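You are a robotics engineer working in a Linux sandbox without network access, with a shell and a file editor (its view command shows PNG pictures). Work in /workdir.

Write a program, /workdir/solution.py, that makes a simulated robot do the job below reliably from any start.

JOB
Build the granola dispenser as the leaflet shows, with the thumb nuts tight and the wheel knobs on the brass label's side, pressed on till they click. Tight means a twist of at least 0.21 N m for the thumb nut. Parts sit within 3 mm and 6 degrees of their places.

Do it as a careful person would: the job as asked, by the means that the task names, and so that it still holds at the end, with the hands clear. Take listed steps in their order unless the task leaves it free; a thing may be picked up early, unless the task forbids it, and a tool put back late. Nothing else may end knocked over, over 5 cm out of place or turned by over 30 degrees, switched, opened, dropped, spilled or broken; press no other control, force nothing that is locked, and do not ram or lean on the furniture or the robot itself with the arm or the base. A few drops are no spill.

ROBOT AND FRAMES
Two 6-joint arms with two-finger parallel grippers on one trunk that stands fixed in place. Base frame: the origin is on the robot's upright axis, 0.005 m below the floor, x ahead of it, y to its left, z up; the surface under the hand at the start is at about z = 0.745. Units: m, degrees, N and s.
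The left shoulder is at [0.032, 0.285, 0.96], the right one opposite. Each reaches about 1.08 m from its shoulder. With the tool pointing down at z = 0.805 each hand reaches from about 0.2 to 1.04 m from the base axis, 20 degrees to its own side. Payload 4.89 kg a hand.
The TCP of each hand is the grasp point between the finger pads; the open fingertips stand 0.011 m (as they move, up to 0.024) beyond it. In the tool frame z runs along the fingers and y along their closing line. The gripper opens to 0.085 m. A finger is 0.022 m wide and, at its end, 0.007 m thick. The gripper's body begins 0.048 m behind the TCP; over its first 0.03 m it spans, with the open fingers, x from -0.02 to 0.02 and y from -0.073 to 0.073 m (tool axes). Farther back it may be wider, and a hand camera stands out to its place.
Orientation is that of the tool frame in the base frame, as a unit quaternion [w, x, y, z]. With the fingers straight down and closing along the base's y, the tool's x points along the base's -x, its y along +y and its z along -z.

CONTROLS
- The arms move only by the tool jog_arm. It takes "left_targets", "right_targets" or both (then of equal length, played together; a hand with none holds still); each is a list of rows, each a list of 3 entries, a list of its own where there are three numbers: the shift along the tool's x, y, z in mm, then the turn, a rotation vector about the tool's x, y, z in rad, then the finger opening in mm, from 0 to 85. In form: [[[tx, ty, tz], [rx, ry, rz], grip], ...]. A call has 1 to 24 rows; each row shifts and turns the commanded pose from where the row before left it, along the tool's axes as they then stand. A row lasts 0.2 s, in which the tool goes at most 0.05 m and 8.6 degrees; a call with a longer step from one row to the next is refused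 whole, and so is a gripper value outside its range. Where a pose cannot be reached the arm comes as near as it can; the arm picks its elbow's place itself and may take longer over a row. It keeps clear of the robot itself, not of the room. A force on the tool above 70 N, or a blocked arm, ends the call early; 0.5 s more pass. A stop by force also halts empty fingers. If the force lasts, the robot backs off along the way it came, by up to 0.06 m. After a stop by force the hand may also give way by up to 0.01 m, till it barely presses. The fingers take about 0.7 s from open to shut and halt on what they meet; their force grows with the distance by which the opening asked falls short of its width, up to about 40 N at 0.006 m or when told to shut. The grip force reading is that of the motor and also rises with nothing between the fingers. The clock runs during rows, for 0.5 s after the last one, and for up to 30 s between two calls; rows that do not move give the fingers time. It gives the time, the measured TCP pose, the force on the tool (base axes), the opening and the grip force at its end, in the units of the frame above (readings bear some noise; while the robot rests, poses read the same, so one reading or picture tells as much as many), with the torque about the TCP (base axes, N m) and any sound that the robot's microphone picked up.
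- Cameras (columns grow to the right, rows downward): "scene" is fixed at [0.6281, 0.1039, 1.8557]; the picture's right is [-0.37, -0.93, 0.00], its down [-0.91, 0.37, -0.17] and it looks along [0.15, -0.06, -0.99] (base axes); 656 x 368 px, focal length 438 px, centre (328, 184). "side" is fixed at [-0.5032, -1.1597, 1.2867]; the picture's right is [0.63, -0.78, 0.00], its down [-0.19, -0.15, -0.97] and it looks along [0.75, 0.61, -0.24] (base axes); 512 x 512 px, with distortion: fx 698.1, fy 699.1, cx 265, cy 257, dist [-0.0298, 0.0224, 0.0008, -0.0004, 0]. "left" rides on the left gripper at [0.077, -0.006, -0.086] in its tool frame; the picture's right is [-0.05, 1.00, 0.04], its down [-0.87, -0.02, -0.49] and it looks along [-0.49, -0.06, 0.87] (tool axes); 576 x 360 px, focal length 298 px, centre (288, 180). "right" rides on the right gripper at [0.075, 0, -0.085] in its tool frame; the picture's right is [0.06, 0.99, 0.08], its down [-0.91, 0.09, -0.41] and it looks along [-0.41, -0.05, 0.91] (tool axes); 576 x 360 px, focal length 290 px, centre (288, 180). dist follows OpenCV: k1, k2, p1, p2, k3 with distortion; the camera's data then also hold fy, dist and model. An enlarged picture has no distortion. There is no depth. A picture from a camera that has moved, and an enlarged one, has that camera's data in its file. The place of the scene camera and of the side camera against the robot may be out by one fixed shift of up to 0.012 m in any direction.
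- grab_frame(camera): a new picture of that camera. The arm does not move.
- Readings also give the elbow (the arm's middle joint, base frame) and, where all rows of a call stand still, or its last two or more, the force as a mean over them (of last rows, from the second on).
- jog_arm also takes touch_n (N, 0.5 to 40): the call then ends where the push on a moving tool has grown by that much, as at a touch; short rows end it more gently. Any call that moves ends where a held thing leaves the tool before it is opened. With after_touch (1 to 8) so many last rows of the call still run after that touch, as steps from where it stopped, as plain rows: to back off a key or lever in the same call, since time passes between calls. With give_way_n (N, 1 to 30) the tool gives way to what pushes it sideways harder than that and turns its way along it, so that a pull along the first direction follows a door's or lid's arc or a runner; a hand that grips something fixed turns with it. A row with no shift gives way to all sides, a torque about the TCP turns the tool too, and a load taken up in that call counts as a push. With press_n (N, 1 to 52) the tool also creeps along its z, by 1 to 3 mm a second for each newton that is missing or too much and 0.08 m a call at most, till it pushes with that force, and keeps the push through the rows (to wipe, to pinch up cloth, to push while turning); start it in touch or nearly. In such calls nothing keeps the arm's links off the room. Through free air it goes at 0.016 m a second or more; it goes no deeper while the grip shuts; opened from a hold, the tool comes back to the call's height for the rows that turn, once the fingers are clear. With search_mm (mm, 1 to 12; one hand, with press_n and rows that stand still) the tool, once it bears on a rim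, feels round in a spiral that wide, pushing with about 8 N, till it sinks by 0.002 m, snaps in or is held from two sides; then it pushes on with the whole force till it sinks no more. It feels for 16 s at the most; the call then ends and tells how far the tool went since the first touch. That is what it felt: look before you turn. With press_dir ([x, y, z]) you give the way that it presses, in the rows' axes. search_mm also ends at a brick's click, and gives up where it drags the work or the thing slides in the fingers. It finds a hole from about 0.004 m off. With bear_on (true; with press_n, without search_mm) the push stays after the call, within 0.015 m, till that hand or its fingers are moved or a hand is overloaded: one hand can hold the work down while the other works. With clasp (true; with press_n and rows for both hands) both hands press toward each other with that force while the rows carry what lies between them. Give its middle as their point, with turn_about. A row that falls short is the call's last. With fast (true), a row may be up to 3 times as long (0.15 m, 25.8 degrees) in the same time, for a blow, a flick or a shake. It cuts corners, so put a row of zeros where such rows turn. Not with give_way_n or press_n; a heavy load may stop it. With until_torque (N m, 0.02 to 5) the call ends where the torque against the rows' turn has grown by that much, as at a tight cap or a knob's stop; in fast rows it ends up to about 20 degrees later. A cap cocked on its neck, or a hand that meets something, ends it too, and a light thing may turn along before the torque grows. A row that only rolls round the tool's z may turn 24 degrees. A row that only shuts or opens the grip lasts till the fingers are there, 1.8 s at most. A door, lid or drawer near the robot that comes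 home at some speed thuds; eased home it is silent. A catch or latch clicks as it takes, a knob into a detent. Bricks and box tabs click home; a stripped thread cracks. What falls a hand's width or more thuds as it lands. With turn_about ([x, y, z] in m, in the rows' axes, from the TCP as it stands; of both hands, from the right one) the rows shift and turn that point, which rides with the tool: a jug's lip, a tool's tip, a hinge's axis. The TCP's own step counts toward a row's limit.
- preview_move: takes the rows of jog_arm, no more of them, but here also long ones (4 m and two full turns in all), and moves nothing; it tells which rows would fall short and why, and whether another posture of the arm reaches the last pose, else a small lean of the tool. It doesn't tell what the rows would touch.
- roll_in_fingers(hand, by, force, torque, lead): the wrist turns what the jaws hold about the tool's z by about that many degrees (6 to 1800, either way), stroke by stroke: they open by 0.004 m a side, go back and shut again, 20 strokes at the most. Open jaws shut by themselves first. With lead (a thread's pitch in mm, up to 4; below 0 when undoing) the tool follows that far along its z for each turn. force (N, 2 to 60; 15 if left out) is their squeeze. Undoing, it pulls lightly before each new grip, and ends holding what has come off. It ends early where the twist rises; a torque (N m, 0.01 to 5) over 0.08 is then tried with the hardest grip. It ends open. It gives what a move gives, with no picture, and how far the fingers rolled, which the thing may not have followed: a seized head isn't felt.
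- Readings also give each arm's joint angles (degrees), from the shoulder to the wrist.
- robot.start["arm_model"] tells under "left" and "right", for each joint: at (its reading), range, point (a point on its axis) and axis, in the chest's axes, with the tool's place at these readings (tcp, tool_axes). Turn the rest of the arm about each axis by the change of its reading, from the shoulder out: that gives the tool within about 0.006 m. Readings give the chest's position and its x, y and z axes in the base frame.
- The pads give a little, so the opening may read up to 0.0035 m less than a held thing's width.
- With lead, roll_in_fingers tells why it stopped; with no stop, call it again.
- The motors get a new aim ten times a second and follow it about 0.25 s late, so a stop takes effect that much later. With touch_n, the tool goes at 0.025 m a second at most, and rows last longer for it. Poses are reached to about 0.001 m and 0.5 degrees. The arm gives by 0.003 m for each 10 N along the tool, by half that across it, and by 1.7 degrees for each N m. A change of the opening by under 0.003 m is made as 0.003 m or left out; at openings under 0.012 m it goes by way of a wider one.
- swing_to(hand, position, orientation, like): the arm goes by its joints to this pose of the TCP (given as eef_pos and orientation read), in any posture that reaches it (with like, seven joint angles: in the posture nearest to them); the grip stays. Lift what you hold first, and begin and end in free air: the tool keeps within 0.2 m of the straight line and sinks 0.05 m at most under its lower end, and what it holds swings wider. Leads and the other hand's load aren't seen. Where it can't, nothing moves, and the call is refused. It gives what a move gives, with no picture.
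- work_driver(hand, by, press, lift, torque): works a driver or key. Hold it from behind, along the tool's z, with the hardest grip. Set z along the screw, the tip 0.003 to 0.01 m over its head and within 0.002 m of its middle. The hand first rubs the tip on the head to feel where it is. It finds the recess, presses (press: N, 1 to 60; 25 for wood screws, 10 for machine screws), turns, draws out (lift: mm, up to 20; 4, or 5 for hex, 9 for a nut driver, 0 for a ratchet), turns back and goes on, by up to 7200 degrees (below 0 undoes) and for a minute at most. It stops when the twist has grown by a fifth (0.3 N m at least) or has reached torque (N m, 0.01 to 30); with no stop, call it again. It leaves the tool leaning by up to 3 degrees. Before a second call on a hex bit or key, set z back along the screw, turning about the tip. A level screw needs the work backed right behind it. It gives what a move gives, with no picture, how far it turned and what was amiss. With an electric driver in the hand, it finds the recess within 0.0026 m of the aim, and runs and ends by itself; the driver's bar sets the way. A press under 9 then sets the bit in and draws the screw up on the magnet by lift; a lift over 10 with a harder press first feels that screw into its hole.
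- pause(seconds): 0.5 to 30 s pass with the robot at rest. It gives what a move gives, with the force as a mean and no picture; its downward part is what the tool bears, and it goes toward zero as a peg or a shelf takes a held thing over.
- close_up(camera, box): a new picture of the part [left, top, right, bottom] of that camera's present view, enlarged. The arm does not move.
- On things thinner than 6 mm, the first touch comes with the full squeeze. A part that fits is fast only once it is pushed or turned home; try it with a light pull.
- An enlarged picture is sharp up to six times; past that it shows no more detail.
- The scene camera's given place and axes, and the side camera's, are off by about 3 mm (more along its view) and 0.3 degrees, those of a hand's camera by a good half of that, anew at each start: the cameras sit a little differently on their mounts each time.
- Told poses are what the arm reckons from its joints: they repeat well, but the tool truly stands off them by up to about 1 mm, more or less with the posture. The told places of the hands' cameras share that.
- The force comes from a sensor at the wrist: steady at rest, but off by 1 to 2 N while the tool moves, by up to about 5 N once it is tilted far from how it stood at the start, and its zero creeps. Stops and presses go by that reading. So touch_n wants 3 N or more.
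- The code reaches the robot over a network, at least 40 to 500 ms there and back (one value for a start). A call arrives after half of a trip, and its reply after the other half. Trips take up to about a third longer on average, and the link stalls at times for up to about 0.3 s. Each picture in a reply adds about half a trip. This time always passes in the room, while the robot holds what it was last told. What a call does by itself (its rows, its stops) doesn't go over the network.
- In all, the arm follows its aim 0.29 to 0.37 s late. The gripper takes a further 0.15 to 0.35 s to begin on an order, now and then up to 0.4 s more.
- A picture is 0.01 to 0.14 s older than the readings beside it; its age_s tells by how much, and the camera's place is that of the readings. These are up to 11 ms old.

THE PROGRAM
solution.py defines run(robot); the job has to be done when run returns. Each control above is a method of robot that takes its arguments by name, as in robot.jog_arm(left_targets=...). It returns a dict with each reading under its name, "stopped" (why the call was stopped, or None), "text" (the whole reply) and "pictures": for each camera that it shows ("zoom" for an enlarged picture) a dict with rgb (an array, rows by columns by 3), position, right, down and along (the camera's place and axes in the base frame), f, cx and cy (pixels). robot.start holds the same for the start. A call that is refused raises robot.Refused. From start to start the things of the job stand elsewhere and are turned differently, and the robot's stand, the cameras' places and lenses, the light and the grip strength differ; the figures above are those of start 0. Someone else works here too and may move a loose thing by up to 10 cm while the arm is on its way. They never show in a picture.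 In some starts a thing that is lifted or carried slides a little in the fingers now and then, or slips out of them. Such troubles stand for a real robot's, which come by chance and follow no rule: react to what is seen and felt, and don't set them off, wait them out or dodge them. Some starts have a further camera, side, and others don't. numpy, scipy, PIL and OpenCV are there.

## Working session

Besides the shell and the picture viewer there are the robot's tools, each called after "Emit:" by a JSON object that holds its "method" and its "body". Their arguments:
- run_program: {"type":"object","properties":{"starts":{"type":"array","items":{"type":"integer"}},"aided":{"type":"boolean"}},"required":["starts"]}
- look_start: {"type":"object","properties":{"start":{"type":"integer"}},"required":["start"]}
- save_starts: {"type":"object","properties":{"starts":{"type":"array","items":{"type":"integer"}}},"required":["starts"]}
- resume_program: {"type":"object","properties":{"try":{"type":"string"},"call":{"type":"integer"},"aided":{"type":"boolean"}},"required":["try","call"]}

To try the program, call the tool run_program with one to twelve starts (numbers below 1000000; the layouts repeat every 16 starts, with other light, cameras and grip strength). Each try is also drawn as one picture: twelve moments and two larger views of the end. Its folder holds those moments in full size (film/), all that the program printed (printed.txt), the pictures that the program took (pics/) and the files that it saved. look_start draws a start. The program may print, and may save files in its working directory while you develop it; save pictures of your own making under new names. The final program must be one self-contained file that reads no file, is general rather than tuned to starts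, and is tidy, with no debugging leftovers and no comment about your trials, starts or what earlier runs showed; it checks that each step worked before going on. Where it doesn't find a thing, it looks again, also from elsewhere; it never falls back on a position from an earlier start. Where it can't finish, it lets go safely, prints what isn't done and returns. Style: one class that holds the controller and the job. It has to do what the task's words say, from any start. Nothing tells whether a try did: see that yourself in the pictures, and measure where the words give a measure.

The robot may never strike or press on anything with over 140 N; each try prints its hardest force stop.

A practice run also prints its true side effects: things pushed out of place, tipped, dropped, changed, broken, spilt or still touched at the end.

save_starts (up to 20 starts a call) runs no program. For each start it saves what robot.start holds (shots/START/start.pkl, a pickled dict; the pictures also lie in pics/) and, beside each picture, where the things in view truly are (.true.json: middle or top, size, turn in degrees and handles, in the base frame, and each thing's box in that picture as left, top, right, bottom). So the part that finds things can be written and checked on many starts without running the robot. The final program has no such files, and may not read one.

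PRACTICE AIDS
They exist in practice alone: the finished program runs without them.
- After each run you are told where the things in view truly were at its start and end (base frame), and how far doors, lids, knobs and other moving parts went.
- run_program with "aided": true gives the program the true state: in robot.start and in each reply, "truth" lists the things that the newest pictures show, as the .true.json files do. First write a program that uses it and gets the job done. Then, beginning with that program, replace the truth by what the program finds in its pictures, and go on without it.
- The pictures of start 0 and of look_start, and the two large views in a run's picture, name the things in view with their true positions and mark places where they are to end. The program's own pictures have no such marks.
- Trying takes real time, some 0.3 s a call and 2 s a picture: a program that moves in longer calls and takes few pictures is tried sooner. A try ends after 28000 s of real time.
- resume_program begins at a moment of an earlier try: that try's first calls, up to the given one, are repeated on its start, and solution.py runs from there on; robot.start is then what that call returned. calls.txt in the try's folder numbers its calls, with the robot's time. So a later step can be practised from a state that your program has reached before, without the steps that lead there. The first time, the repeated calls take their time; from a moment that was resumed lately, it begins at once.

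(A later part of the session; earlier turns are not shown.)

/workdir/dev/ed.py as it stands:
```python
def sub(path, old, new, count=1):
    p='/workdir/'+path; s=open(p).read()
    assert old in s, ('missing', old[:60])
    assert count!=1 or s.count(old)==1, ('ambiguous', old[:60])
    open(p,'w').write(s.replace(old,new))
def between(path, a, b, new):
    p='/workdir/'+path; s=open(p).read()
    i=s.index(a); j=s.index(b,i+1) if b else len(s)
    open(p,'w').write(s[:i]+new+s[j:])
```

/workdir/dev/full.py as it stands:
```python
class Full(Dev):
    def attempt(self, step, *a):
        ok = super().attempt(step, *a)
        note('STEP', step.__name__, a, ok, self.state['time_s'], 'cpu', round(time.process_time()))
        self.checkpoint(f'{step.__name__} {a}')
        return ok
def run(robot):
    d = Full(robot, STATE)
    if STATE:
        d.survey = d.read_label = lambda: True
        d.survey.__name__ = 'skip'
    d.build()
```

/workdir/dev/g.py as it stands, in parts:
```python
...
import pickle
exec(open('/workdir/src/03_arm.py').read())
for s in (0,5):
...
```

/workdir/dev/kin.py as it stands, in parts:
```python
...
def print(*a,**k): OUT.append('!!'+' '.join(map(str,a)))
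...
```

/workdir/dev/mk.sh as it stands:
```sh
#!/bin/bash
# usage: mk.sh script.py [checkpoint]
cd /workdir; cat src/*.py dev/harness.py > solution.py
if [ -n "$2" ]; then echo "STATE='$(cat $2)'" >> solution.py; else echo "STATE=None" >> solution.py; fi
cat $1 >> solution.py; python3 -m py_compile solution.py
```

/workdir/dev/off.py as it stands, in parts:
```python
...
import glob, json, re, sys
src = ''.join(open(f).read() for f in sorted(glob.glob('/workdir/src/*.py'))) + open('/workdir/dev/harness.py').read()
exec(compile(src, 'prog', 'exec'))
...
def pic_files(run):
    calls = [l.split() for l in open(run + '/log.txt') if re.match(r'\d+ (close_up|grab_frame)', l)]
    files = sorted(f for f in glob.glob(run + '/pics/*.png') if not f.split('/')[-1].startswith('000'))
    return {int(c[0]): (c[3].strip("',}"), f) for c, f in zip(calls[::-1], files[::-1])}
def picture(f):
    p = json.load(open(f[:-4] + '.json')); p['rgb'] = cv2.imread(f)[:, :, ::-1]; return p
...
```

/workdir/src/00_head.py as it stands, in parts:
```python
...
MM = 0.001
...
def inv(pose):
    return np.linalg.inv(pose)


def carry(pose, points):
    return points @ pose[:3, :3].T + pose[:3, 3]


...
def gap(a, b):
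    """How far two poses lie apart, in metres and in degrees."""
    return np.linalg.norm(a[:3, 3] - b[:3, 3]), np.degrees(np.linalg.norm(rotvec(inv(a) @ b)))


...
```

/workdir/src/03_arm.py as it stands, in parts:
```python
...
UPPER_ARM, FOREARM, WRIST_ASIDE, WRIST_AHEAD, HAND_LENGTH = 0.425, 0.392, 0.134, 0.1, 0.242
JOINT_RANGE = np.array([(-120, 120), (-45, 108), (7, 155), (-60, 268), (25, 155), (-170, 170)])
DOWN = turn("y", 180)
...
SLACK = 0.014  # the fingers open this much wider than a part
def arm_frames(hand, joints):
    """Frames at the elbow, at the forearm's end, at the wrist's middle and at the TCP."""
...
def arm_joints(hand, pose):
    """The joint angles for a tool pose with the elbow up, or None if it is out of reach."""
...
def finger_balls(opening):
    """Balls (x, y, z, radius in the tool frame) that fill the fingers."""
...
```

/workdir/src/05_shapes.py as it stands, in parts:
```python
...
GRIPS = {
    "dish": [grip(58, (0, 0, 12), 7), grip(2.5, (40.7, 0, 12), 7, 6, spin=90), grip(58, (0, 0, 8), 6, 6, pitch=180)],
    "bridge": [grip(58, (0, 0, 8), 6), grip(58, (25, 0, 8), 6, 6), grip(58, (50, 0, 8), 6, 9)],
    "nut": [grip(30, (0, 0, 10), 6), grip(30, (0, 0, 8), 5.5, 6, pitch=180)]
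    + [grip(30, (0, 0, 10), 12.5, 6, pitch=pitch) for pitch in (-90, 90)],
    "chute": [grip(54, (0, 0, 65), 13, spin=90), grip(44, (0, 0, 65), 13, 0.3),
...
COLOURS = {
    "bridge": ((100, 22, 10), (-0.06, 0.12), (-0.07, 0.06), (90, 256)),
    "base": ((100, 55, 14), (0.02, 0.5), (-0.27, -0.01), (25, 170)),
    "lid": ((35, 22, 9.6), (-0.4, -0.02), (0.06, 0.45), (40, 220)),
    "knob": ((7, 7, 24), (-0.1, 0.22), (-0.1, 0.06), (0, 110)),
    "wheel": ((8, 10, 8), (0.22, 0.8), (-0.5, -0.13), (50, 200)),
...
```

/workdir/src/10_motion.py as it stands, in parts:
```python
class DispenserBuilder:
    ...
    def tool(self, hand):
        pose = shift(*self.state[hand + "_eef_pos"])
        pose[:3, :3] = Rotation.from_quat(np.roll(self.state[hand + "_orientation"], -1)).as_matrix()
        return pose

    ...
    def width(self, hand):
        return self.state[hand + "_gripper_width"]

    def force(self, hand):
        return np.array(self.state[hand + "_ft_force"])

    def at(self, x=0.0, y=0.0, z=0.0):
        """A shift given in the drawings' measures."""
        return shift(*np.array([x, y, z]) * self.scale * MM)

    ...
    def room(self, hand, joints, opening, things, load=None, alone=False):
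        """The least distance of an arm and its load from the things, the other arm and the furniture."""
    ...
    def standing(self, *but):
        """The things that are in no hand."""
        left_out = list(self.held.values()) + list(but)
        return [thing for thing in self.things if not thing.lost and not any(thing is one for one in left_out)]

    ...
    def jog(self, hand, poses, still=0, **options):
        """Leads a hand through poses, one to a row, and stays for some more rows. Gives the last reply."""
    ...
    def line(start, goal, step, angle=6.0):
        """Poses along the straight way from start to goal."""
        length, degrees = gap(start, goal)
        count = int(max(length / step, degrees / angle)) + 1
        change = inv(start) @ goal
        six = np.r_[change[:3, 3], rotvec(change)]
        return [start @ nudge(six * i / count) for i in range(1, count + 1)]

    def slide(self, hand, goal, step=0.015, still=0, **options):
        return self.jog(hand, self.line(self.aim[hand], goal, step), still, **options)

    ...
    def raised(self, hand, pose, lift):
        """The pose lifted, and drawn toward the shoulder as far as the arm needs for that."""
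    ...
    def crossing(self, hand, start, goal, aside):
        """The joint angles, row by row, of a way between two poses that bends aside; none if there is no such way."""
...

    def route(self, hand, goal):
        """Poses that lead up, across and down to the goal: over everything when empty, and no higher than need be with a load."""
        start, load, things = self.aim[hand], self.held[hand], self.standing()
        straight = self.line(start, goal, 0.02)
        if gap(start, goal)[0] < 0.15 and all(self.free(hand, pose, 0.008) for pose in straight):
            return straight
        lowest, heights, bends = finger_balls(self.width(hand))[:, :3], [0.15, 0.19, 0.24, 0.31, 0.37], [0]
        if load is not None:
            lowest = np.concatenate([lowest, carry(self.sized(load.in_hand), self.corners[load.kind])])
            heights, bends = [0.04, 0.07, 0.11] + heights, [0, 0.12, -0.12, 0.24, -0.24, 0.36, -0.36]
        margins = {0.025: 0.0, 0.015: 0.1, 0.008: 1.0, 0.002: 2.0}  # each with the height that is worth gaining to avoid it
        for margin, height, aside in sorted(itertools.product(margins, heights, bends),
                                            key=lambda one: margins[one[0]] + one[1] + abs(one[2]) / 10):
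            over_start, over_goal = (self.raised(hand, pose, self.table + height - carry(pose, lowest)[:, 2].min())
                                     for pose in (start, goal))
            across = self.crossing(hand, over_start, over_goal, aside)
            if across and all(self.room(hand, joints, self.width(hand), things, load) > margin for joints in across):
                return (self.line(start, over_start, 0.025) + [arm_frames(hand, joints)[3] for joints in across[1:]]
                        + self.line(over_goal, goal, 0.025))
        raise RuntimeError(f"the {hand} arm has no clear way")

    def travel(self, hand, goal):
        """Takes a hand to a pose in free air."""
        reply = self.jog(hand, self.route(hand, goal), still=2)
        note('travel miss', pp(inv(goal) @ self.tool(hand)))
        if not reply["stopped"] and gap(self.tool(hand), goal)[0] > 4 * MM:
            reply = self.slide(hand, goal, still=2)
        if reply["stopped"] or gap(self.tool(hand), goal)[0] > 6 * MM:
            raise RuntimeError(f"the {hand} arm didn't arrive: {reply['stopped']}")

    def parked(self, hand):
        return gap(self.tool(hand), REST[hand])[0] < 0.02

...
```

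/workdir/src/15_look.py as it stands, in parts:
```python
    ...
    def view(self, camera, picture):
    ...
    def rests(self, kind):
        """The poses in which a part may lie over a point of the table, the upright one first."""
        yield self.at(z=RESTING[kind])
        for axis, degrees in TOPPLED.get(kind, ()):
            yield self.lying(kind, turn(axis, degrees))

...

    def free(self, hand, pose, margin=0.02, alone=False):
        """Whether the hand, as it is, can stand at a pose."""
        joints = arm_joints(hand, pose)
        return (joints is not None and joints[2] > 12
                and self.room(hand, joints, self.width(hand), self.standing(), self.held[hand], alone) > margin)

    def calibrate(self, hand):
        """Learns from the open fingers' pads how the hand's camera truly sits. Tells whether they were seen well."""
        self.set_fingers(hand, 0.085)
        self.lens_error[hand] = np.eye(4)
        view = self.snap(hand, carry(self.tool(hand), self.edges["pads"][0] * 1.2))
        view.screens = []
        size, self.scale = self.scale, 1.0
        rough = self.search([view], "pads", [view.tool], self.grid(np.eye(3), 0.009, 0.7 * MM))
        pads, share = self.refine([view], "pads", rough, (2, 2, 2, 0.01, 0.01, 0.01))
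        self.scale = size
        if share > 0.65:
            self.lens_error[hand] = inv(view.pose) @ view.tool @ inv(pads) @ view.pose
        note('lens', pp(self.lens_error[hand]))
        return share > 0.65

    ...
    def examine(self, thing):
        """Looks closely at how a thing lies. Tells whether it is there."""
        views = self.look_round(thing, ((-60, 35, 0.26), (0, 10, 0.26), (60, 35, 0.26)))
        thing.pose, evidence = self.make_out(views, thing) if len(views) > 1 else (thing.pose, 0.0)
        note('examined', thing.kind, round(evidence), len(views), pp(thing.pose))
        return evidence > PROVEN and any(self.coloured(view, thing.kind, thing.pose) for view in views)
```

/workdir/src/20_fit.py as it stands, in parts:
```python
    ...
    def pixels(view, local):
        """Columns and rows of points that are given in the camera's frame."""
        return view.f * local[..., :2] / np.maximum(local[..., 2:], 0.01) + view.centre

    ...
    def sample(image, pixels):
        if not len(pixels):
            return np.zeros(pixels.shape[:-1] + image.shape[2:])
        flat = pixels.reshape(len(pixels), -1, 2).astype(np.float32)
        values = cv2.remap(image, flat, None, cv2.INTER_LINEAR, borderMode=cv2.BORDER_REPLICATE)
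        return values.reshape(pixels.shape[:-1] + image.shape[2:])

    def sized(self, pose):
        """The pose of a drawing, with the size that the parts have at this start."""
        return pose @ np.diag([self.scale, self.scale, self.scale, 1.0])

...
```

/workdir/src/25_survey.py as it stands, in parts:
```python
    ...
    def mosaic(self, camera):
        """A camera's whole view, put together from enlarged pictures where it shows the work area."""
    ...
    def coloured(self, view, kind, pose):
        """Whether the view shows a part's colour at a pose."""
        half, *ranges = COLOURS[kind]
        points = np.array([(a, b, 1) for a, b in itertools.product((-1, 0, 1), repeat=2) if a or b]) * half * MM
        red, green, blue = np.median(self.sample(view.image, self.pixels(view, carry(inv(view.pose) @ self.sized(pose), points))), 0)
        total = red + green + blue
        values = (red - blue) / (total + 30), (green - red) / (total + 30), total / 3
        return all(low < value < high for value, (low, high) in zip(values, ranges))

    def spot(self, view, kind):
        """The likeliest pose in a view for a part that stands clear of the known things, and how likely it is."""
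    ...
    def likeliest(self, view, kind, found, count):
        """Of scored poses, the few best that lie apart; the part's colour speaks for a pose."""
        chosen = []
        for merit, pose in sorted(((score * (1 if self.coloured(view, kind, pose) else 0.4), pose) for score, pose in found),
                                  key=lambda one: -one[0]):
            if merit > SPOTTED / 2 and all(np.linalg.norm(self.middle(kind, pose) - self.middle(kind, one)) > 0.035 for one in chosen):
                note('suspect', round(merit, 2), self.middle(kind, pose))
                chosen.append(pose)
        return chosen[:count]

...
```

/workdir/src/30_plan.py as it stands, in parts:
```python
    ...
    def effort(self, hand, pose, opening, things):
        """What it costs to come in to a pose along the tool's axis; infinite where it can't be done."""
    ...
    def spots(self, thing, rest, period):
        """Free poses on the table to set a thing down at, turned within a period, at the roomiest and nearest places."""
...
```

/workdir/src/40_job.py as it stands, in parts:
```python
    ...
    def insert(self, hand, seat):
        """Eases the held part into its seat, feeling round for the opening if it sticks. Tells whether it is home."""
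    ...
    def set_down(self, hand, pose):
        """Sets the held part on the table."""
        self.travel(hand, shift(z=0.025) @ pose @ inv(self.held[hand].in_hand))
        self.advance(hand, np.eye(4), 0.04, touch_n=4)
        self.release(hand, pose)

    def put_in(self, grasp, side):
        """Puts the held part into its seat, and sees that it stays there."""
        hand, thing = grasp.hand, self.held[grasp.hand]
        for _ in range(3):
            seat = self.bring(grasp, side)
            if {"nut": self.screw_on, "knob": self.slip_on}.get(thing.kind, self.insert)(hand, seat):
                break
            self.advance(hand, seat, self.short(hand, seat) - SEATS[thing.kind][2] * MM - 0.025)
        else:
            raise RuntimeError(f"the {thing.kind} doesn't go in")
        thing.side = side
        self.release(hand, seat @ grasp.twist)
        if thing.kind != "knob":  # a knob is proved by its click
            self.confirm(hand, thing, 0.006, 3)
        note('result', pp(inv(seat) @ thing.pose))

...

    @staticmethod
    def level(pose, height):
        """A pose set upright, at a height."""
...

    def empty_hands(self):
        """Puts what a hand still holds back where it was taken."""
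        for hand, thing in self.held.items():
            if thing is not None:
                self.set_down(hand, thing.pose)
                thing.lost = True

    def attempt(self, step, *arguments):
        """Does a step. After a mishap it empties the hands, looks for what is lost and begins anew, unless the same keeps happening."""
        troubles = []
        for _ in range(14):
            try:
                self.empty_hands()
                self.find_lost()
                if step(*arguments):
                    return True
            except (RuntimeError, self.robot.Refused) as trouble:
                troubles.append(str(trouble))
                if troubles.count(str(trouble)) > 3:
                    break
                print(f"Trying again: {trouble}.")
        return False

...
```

```bash
cd /workdir && cat > /tmp/e7.py <<'EOF'
import sys; sys.path.insert(0,'/workdir/dev')
from ed import *
sub('src/03_arm.py','(7, 155)','(12, 155)')
between('src/15_look.py','    def free(self','    def calibrate','')
sub('src/10_motion.py','''    @staticmethod
    def other(hand):''','''    def free(self, hand, pose, margin=0.02, alone=False):
        """Whether the hand, with what it holds, can stand at a pose."""
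        joints = arm_joints(hand, pose)
        return joints is not None and self.room(hand, joints, self.span(hand), self.standing(), self.held[hand], alone) > margin

    @staticmethod
    def other(hand):''')
between('src/10_motion.py','    def force(self','    def at(self','''    def span(self, hand):
        """How wide the fingers stand once they have done as told."""
        return self.opening[hand] if self.held[hand] is None else self.width(hand)

''')
between('src/10_motion.py','    def route(self','    def parked(self','''    def route(self, hand, goal):
        """Poses that lead up and across to above a goal: over everything when empty, and no higher than need be with a load."""
        start, load, things = self.aim[hand], self.held[hand], self.standing()
        lowest, heights, bends = finger_balls(self.span(hand))[:, :3], [0.15, 0.19, 0.24, 0.31, 0.37], [0]
        if load is not None:
            lowest = np.concatenate([lowest, carry(self.sized(load.in_hand), self.corners[load.kind])])
            heights, bends = [0.04, 0.07, 0.11] + heights, [0, 0.12, -0.12, 0.24, -0.24, 0.36, -0.36]
        margins = {0.025: 0.0, 0.015: 0.1, 0.008: 1.0, 0.002: 2.0}  # each with the height that is worth gaining to avoid it
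        for margin, height, aside in sorted(itertools.product(margins, heights, bends),
                                            key=lambda one: margins[one[0]] + one[1] + abs(one[2]) / 10):
            over_start, over_goal = (self.raised(hand, pose, self.table + height - carry(pose, lowest)[:, 2].min())
                                     for pose in (start, goal))
            across = self.crossing(hand, over_start, over_goal, aside)
            if across and all(self.room(hand, joints, self.span(hand), things, load) > margin for joints in across):
                return self.line(start, over_start, 0.025) + [arm_frames(hand, joints)[3] for joints in across[1:]]
        raise RuntimeError(f"the {hand} arm has no clear way")

    def travel(self, hand, goal):
        """Takes a hand to a pose in free air: briskly on the way across, and gently where it comes in among the things."""
        if not self.free(hand, goal, -MM):
            raise RuntimeError(f"the {hand} arm has no room")
        close = gap(self.aim[hand], goal)[0] < 0.15 and all(self.free(hand, pose, 0.008) for pose in self.line(self.aim[hand], goal, 0.02))
        if (not close and self.jog(hand, self.route(hand, goal))["stopped"]
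                or self.slide(hand, goal, 0.02, still=2, touch_n=12)["stopped"] or gap(self.tool(hand), goal)[0] > 6 * MM):
            for thing in self.standing():
                thing.lost = thing.kind in GRIPS and thing.side is None and gap(thing.pose, self.tool(hand))[0] < 0.25
            raise RuntimeError(f"the {hand} arm was held up on its way")

''')
between('src/40_job.py','    def empty_hands','    def attempt','''    def empty_hands(self):
        """Puts what a hand still holds back where it was taken, or else at a free place."""
        for hand, thing in self.held.items():
            if thing is not None:
                poses = [thing.pose] + self.spots(thing, next(self.rests(thing.kind)), 360)
                self.set_down(hand, next((pose for pose in poses if self.effort(
                    hand, pose @ inv(thing.in_hand), thing.hold.width + SLACK, self.standing()) < np.inf), thing.pose))
                thing.lost = True

''')
sub('src/40_job.py','''        for _ in range(3):
            seat = self.bring''','''        for _ in range(2):
            seat = self.bring''')
EOF
python3 /tmp/e7.py; cat > dev/sp.py <<'EOF'
exec(open('/workdir/dev/off.py').read())
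cv2.setNumThreads(1)
def scene(run,d=None,which=0):
    d=d or load(sorted(glob.glob(run+'/ck*'))[0]); pf=pic_files(run)
    n=[[int(l.split()[0]) for l in open(run+'/log.txt') if "grab_frame {'camera': 'scene'" in l][which]]
    def call(c,**k):
        p=picture(pf[n[0]][1]); n[0]+=1; return dict(pictures={'zoom':p,k['camera']:p})
    d.call=call; return d,d.mosaic('scene')
def colour(d,view,kind,pose):
    half=COLOURS[kind][0]
    points = np.array([(a, b, 1) for a, b in itertools.product((-1, 0, 1), repeat=2) if a or b]) * half * MM
    r,g,b = np.median(d.sample(view.image, d.pixels(view, carry(inv(view.pose) @ d.sized(pose), points))), 0); t=r+g+b
    return (r-b)/(t+30),(g-r)/(t+30),t/3
if __name__=='__main__':
  C={}
  for run in sorted(sum((glob.glob('/workdir/runs/'+a) for a in sys.argv[1:]),[])):
    if not glob.glob(run+'/ck*'): continue
    d,V=scene(run)
    for t in d.things:
        if t.kind in COLOURS:
            c=colour(d,V,t.kind,t.pose); C.setdefault(t.kind,[]).append(c)
            if not d.coloured(V,t.kind,t.pose): print(run[-11:],t.kind,np.array(c))
  for k,v in C.items(): print(k,np.min(v,0),np.max(v,0),COLOURS[k][1:])
EOF
python3 dev/sp.py "02[478]_*"; for f in runs/02[478]_*/log.txt; do echo -n "${f:5:11} "; awk '/scene error/{p=1} /STEP survey/{exit} p&&/# spot/&&$4<0.36{printf "%s %s; ",$3,$4}' $f; echo; done | awk 'NF>1'
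```

```text
024_start59 bridge [  0.23  -0.16 127.55]
024_start59 lid [  0.2   -0.14 152.65]
024_start59 lid [  0.12  -0.07 132.86]
024_start59 knob [  0.2   -0.13 160.66]
024_start59 knob [  0.2   -0.14 155.64]
024_start59 wheel [  0.05  -0.03 188.24]
024_start59 wheel [  0.16  -0.1  163.64]
024_start59 hopper [  0.16  -0.11 160.66]
024_start59 hopper [  0.03  -0.04 180.33]
024_start59 dish [  0.2   -0.14 153.57]
024_start61 dish [ -0.03   0.05 217.17]
024_start61 dish [ -0.03   0.06 219.73]
028_start71 knob [-0.03  0.07 27.71]
028_start71 dish [ 0.    0.07 77.39]
028_start74 bridge [ 0.13 -0.01 64.69]
028_start74 lid [ 0.12 -0.04 86.87]
028_start74 lid [ 0.22 -0.09 83.09]
028_start74 knob [ 0.32 -0.15 64.16]
028_start74 wheel [ 0.15 -0.07 87.25]
028_start74 wheel [ 0.25 -0.12 77.44]
028_start74 nut [  0.05  -0.01 111.05]
028_start74 dish [-0.02  0.07 69.25]
028_start74 dish [ 0.24 -0.11 90.03]
028_start79 bridge [  0.28  -0.06 128.17]
028_start79 lid [  0.25  -0.05 146.2 ]
028_start79 lid [  0.24  -0.05 169.39]
028_start79 knob [  0.4   -0.16 123.38]
028_start79 knob [  0.07  -0.   136.84]
028_start79 wheel [  0.07  -0.01 200.55]
028_start79 wheel [  0.23  -0.03 152.95]
028_start79 hopper [  0.07  -0.01 201.66]
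028_start79 hopper [  0.25  -0.04 141.53]
028_start79 chute [  0.31  -0.06 138.57]
028_start79 dish [  0.18  -0.04 104.37]
028_start79 dish [  0.26  -0.04 142.88]
bridge [-0.03 -0.16 64.69] [  0.28   0.05 253.29] ((-0.06, 0.12), (-0.07, 0.06), (90, 256))
base [ 0.11 -0.16 54.17] [  0.26  -0.02 149.4 ] ((0.02, 0.5), (-0.27, -0.01), (25, 170))
lid [-0.3  -0.14 82.66] [  0.25   0.37 174.53] ((-0.4, -0.02), (0.06, 0.45), (40, 220))
knob [-0.03 -0.16 17.13] [  0.4    0.07 160.66] ((-0.1, 0.22), (-0.1, 0.06), (0, 110))
wheel [ 0.05 -0.32 77.44] [  0.58  -0.01 200.55] ((0.22, 0.8), (-0.5, -0.13), (50, 200))
nut [ 0.05 -0.2  60.64] [  0.55  -0.01 206.41] ((0.08, 0.7), (-0.22, 0.02), (40, 240))
hopper [-0.23 -0.11 78.52] [  0.25   0.26 201.66] ((-0.3, 0.13), (-0.02, 0.35), (45, 190))
chute [ -0.    -0.06 123.51] [  0.31   0.04 244.03] ((-0.05, 0.15), (-0.09, 0.05), (100, 256))
dish [-0.03 -0.14 67.45] [  0.26   0.07 245.49] ((-0.06, 0.14), (-0.07, 0.05), (40, 256))
024_start61 dish 0.1; dish 0.1; dish 0.2; dish 0.2; dish 0.18; dish 0.0; 
027_start65 wheel 0.33; 
028_start71 knob 0.0; dish 0.22; knob 0.1; dish 0.16; knob 0.15; knob 0.0; knob 0.16; knob 0.0; knob 0.0; 
028_start72 knob 0.0; 
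028_start74 lid 0.35; 
028_start76 hopper 0.34; 
028_start77 chute 0.32; 
```

```bash
cd /workdir && cat > /tmp/e8.py <<'EOF'
import sys; sys.path.insert(0,'/workdir/dev')
from ed import *
sub('src/25_survey.py','''"""Whether the view shows a part's colour at a pose."""''','''"""How nearly, from 0 to 1, the view shows a part's colour at a pose."""''')
sub('src/25_survey.py','''        values = (red - blue) / (total + 30), (green - red) / (total + 30), total / 3
        return all(low < value < high for value, (low, high) in zip(values, ranges))''','''        values = np.array([(red - blue) / (total + 30), (green - red) / (total + 30), total / 3])
        return np.exp(-(((values - np.clip(values, *zip(*ranges))) / (0.07, 0.07, 40)) ** 2).sum())''')
sub('src/25_survey.py','''(1 if self.coloured(view, kind, pose) else 0.4)''','''max(0.4, self.coloured(view, kind, pose))''')
sub('src/15_look.py','''any(self.coloured(view, thing.kind, thing.pose) for view''','''any(self.coloured(view, thing.kind, thing.pose) > 0.3 for view''')
EOF
python3 /tmp/e8.py; ls runs/028_start74/pics/*.png | wc -l; grep -c "^[0-9]* \(close_up\|grab_frame\)" runs/028_start74/log.txt; ls runs/028_start74/pics | head -12; cat > dev/sp2.py <<'EOF'
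exec(open('/workdir/dev/sp.py').read().split("if __name__")[0])
import resource
# margins: the merit of true parts, and of the best false one once the true ones are taken
for run in sorted(sum((glob.glob('/workdir/runs/'+a) for a in sys.argv[1:]),[])):
    if not glob.glob(run+'/ck*'): continue
    d,V=scene(run); true=list(d.things); d.things=[t for t in true if t.kind=='leaflet']; out=[]; t0=time.time()
    for k in COLOURS:
        TT=[t for t in true if t.kind==k]; ms=[]
        for _ in TT:
            p,m=d.spot(V,k); t=min(TT,key=lambda t:gap(t.pose,p)[0]) if p is not None else None
            ms.append('%.2f'%m+('' if t and gap(t.pose,p)[0]<.01 else '!!')); 
            if t: d.things.append(t)
        out.append(f"{k[:2]} {' '.join(ms)}/{d.spot(V,k)[1]:.2f}".replace('0.','.'))
    print(run[-11:],*out,round(time.time()-t0),resource.getrusage(0).ru_maxrss//1000,flush=True)
EOF
export OMP_NUM_THREADS=1; (timeout 570 python3 dev/sp2.py "028_*" > /tmp/k0 2>&1 & timeout 570 python3 dev/sp2.py "027_*" "024_start6*" > /tmp/k1 2>&1; wait); cat /tmp/k0 /tmp/k1
```

```text
113
109
000_left.json
000_left.png
000_right.json
000_right.png
000_scene.json
000_scene.png
000_side.json
000_side.png
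001_zoom.json
001_zoom.png
004_zoom.json
004_zoom.png
028_start70 br .64/.09 ba .56/.13 li .58 .39/.00 kn .70 .69/.15 wh .53 .44/.31 nu .62 .51/.05 ho .49 .41/.00 ch .59 .46/.04 di .52 .45/.09 15 406
028_start71 br .65/.05 ba .60/.12 li .62 .50/.02 kn .72 .69/.23 wh .50 .47/.18 nu .64 .59/.00 ho .52 .47/.00 ch .54 .48/.05 di .62 .55/.22 15 423
028_start73 br .66/.00 ba .51/.15 li .58 .40/.05 kn .67 .57/.18 wh .47 .42/.02 nu .59 .56/.06 ho .48 .36/.00 ch .58 .44/.11 di .49 .43/.00 15 431
028_start74 br .13!!/.13 ba .12!!/.10 li .12!! .12!!/.12 kn .27!! .27!!/.27 wh .24!! .24!!/.24 nu .33!! .33!!/.33 ho .17!! .17!!/.17 ch .07!! .07!!/.07 di .12!! .12!!/.12 15 431
028_start75 br .65/.08 ba .57/.18 li .60 .52/.01 kn .73 .69/.09 wh .53 .52/.13 nu .65 .62/.24 ho .50 .44/.05 ch .53 .49/.00 di .61 .55/.17 15 431
028_start76 br .65/.06 ba .57/.06 li .48 .41/.02 kn .72 .69/.23 wh .45 .44/.00 nu .68 .61/.00 ho .54 .34/.00 ch .56 .48/.02 di .59 .56/.28 14 431
028_start77 br .51/.10 ba .54/.12 li .57 .53/.10 kn .71 .67/.16 wh .54 .53/.00 nu .69 .66/.20 ho .54 .48/.00 ch .44 .32/.15 di .56 .53/.00 15 431
028_start78 br .66/.11 ba .56/.11 li .62 .59/.00 kn .75 .73/.07 wh .50 .46/.28 nu .62 .61/.00 ho .51 .49/.01 ch .52 .52/.05 di .53 .39/.22 15 431
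028_start79 br .15!!/.15 ba .07!!/.07 li .37!! .37!!/.37 kn .40!! .40!!/.40 wh .32!! .32!!/.32 nu .44!! .44!!/.44 ho .17!! .17!!/.17 ch .26!! .26!!/.26 di .30!! .30!!/.30 17 434
028_start80 br .52/.08 ba .57/.06 li .48 .46/.06 kn .75 .70/.06 wh .55 .49/.00 nu .58 .51/.00 ho .51 .47/.00 ch .54 .51/.00 di .60 .48/.20 14 434
028_start81 br .71/.08 ba .52/.12 li .54 .46/.01 kn .72 .67/.20 wh .45 .41/.16 nu .56 .52/.17 ho .48 .44/.00 ch .55 .45/.00 di .58 .53/.14 14 434
024_start60 br .67/.06 ba .58/.12 li .62 .60/.01 kn .74 .71/.02 wh .52 .51/.01 nu .70 .66/.00 ho .51 .44/.03 ch .59 .51/.02 di .52 .50/.18 15 358
024_start61 br .60/.06 ba .47/.11 li .59 .52/.11 kn .68 .68/.18 wh .44 .40/.00 nu .71 .58/.03 ho .53 .46/.14 ch .51 .45/.00 di .55 .27/.09 14 382
024_start62 br .67/.10 ba .47/.12 li .58 .53/.01 kn .70 .69/.01 wh .48 .41/.26 nu .66 .63/.20 ho .51 .44/.11 ch .52 .48/.00 di .48 .46/.16 15 383
024_start63 br .62/.03 ba .58/.13 li .57 .45/.00 kn .66 .65/.20 wh .51 .44/.25 nu .64 .47/.00 ho .61 .54/.00 ch .53 .49/.00 di .54 .38/.00 15 392
027_start48 br .57/.06 ba .58/.09 li .49 .48/.02 kn .74 .73/.16 wh .56 .50/.04 nu .70 .63/.00 ho .51 .50/.02 ch .55 .54/.00 di .57 .44/.00 15 433
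027_start63 br .62/.03 ba .58/.13 li .57 .44/.00 kn .65 .65/.22 wh .51 .45/.25 nu .65 .47/.00 ho .58 .53/.00 ch .55 .49/.00 di .54 .40/.00 15 436
027_start65 br .64/.01 ba .48/.11 li .50 .41/.01 kn .70 .62/.15 wh .39 .34/.02 nu .60 .50/.00 ho .55 .47/.00 ch .45 .44/.01 di .45 .43/.08 15 436
027_start66 br .67/.14 ba .58/.10 li .60 .41/.04 kn .72 .70/.17 wh .52 .43/.00 nu .69 .62/.00 ho .49 .40/.14 ch .52 .47/.16 di .51 .46/.00 15 436
027_start68 br .67/.10 ba .63/.13 li .61 .57/.07 kn .73 .72/.22 wh .51 .49/.00 nu .70 .66/.00 ho .58 .30/.17 ch .51 .50/.00 di .56 .48/.26 14 436
027_start69 br .67/.07 ba .63/.12 li .59 .43/.01 kn .74 .71/.19 wh .44 .43/.00 nu .71 .68/.00 ho .52 .46/.11 ch .53 .51/.16 di .56 .48/.11 15 436
```

```bash
cd /workdir && dev/mk.sh dev/full.py
```

```text
(no output)
```

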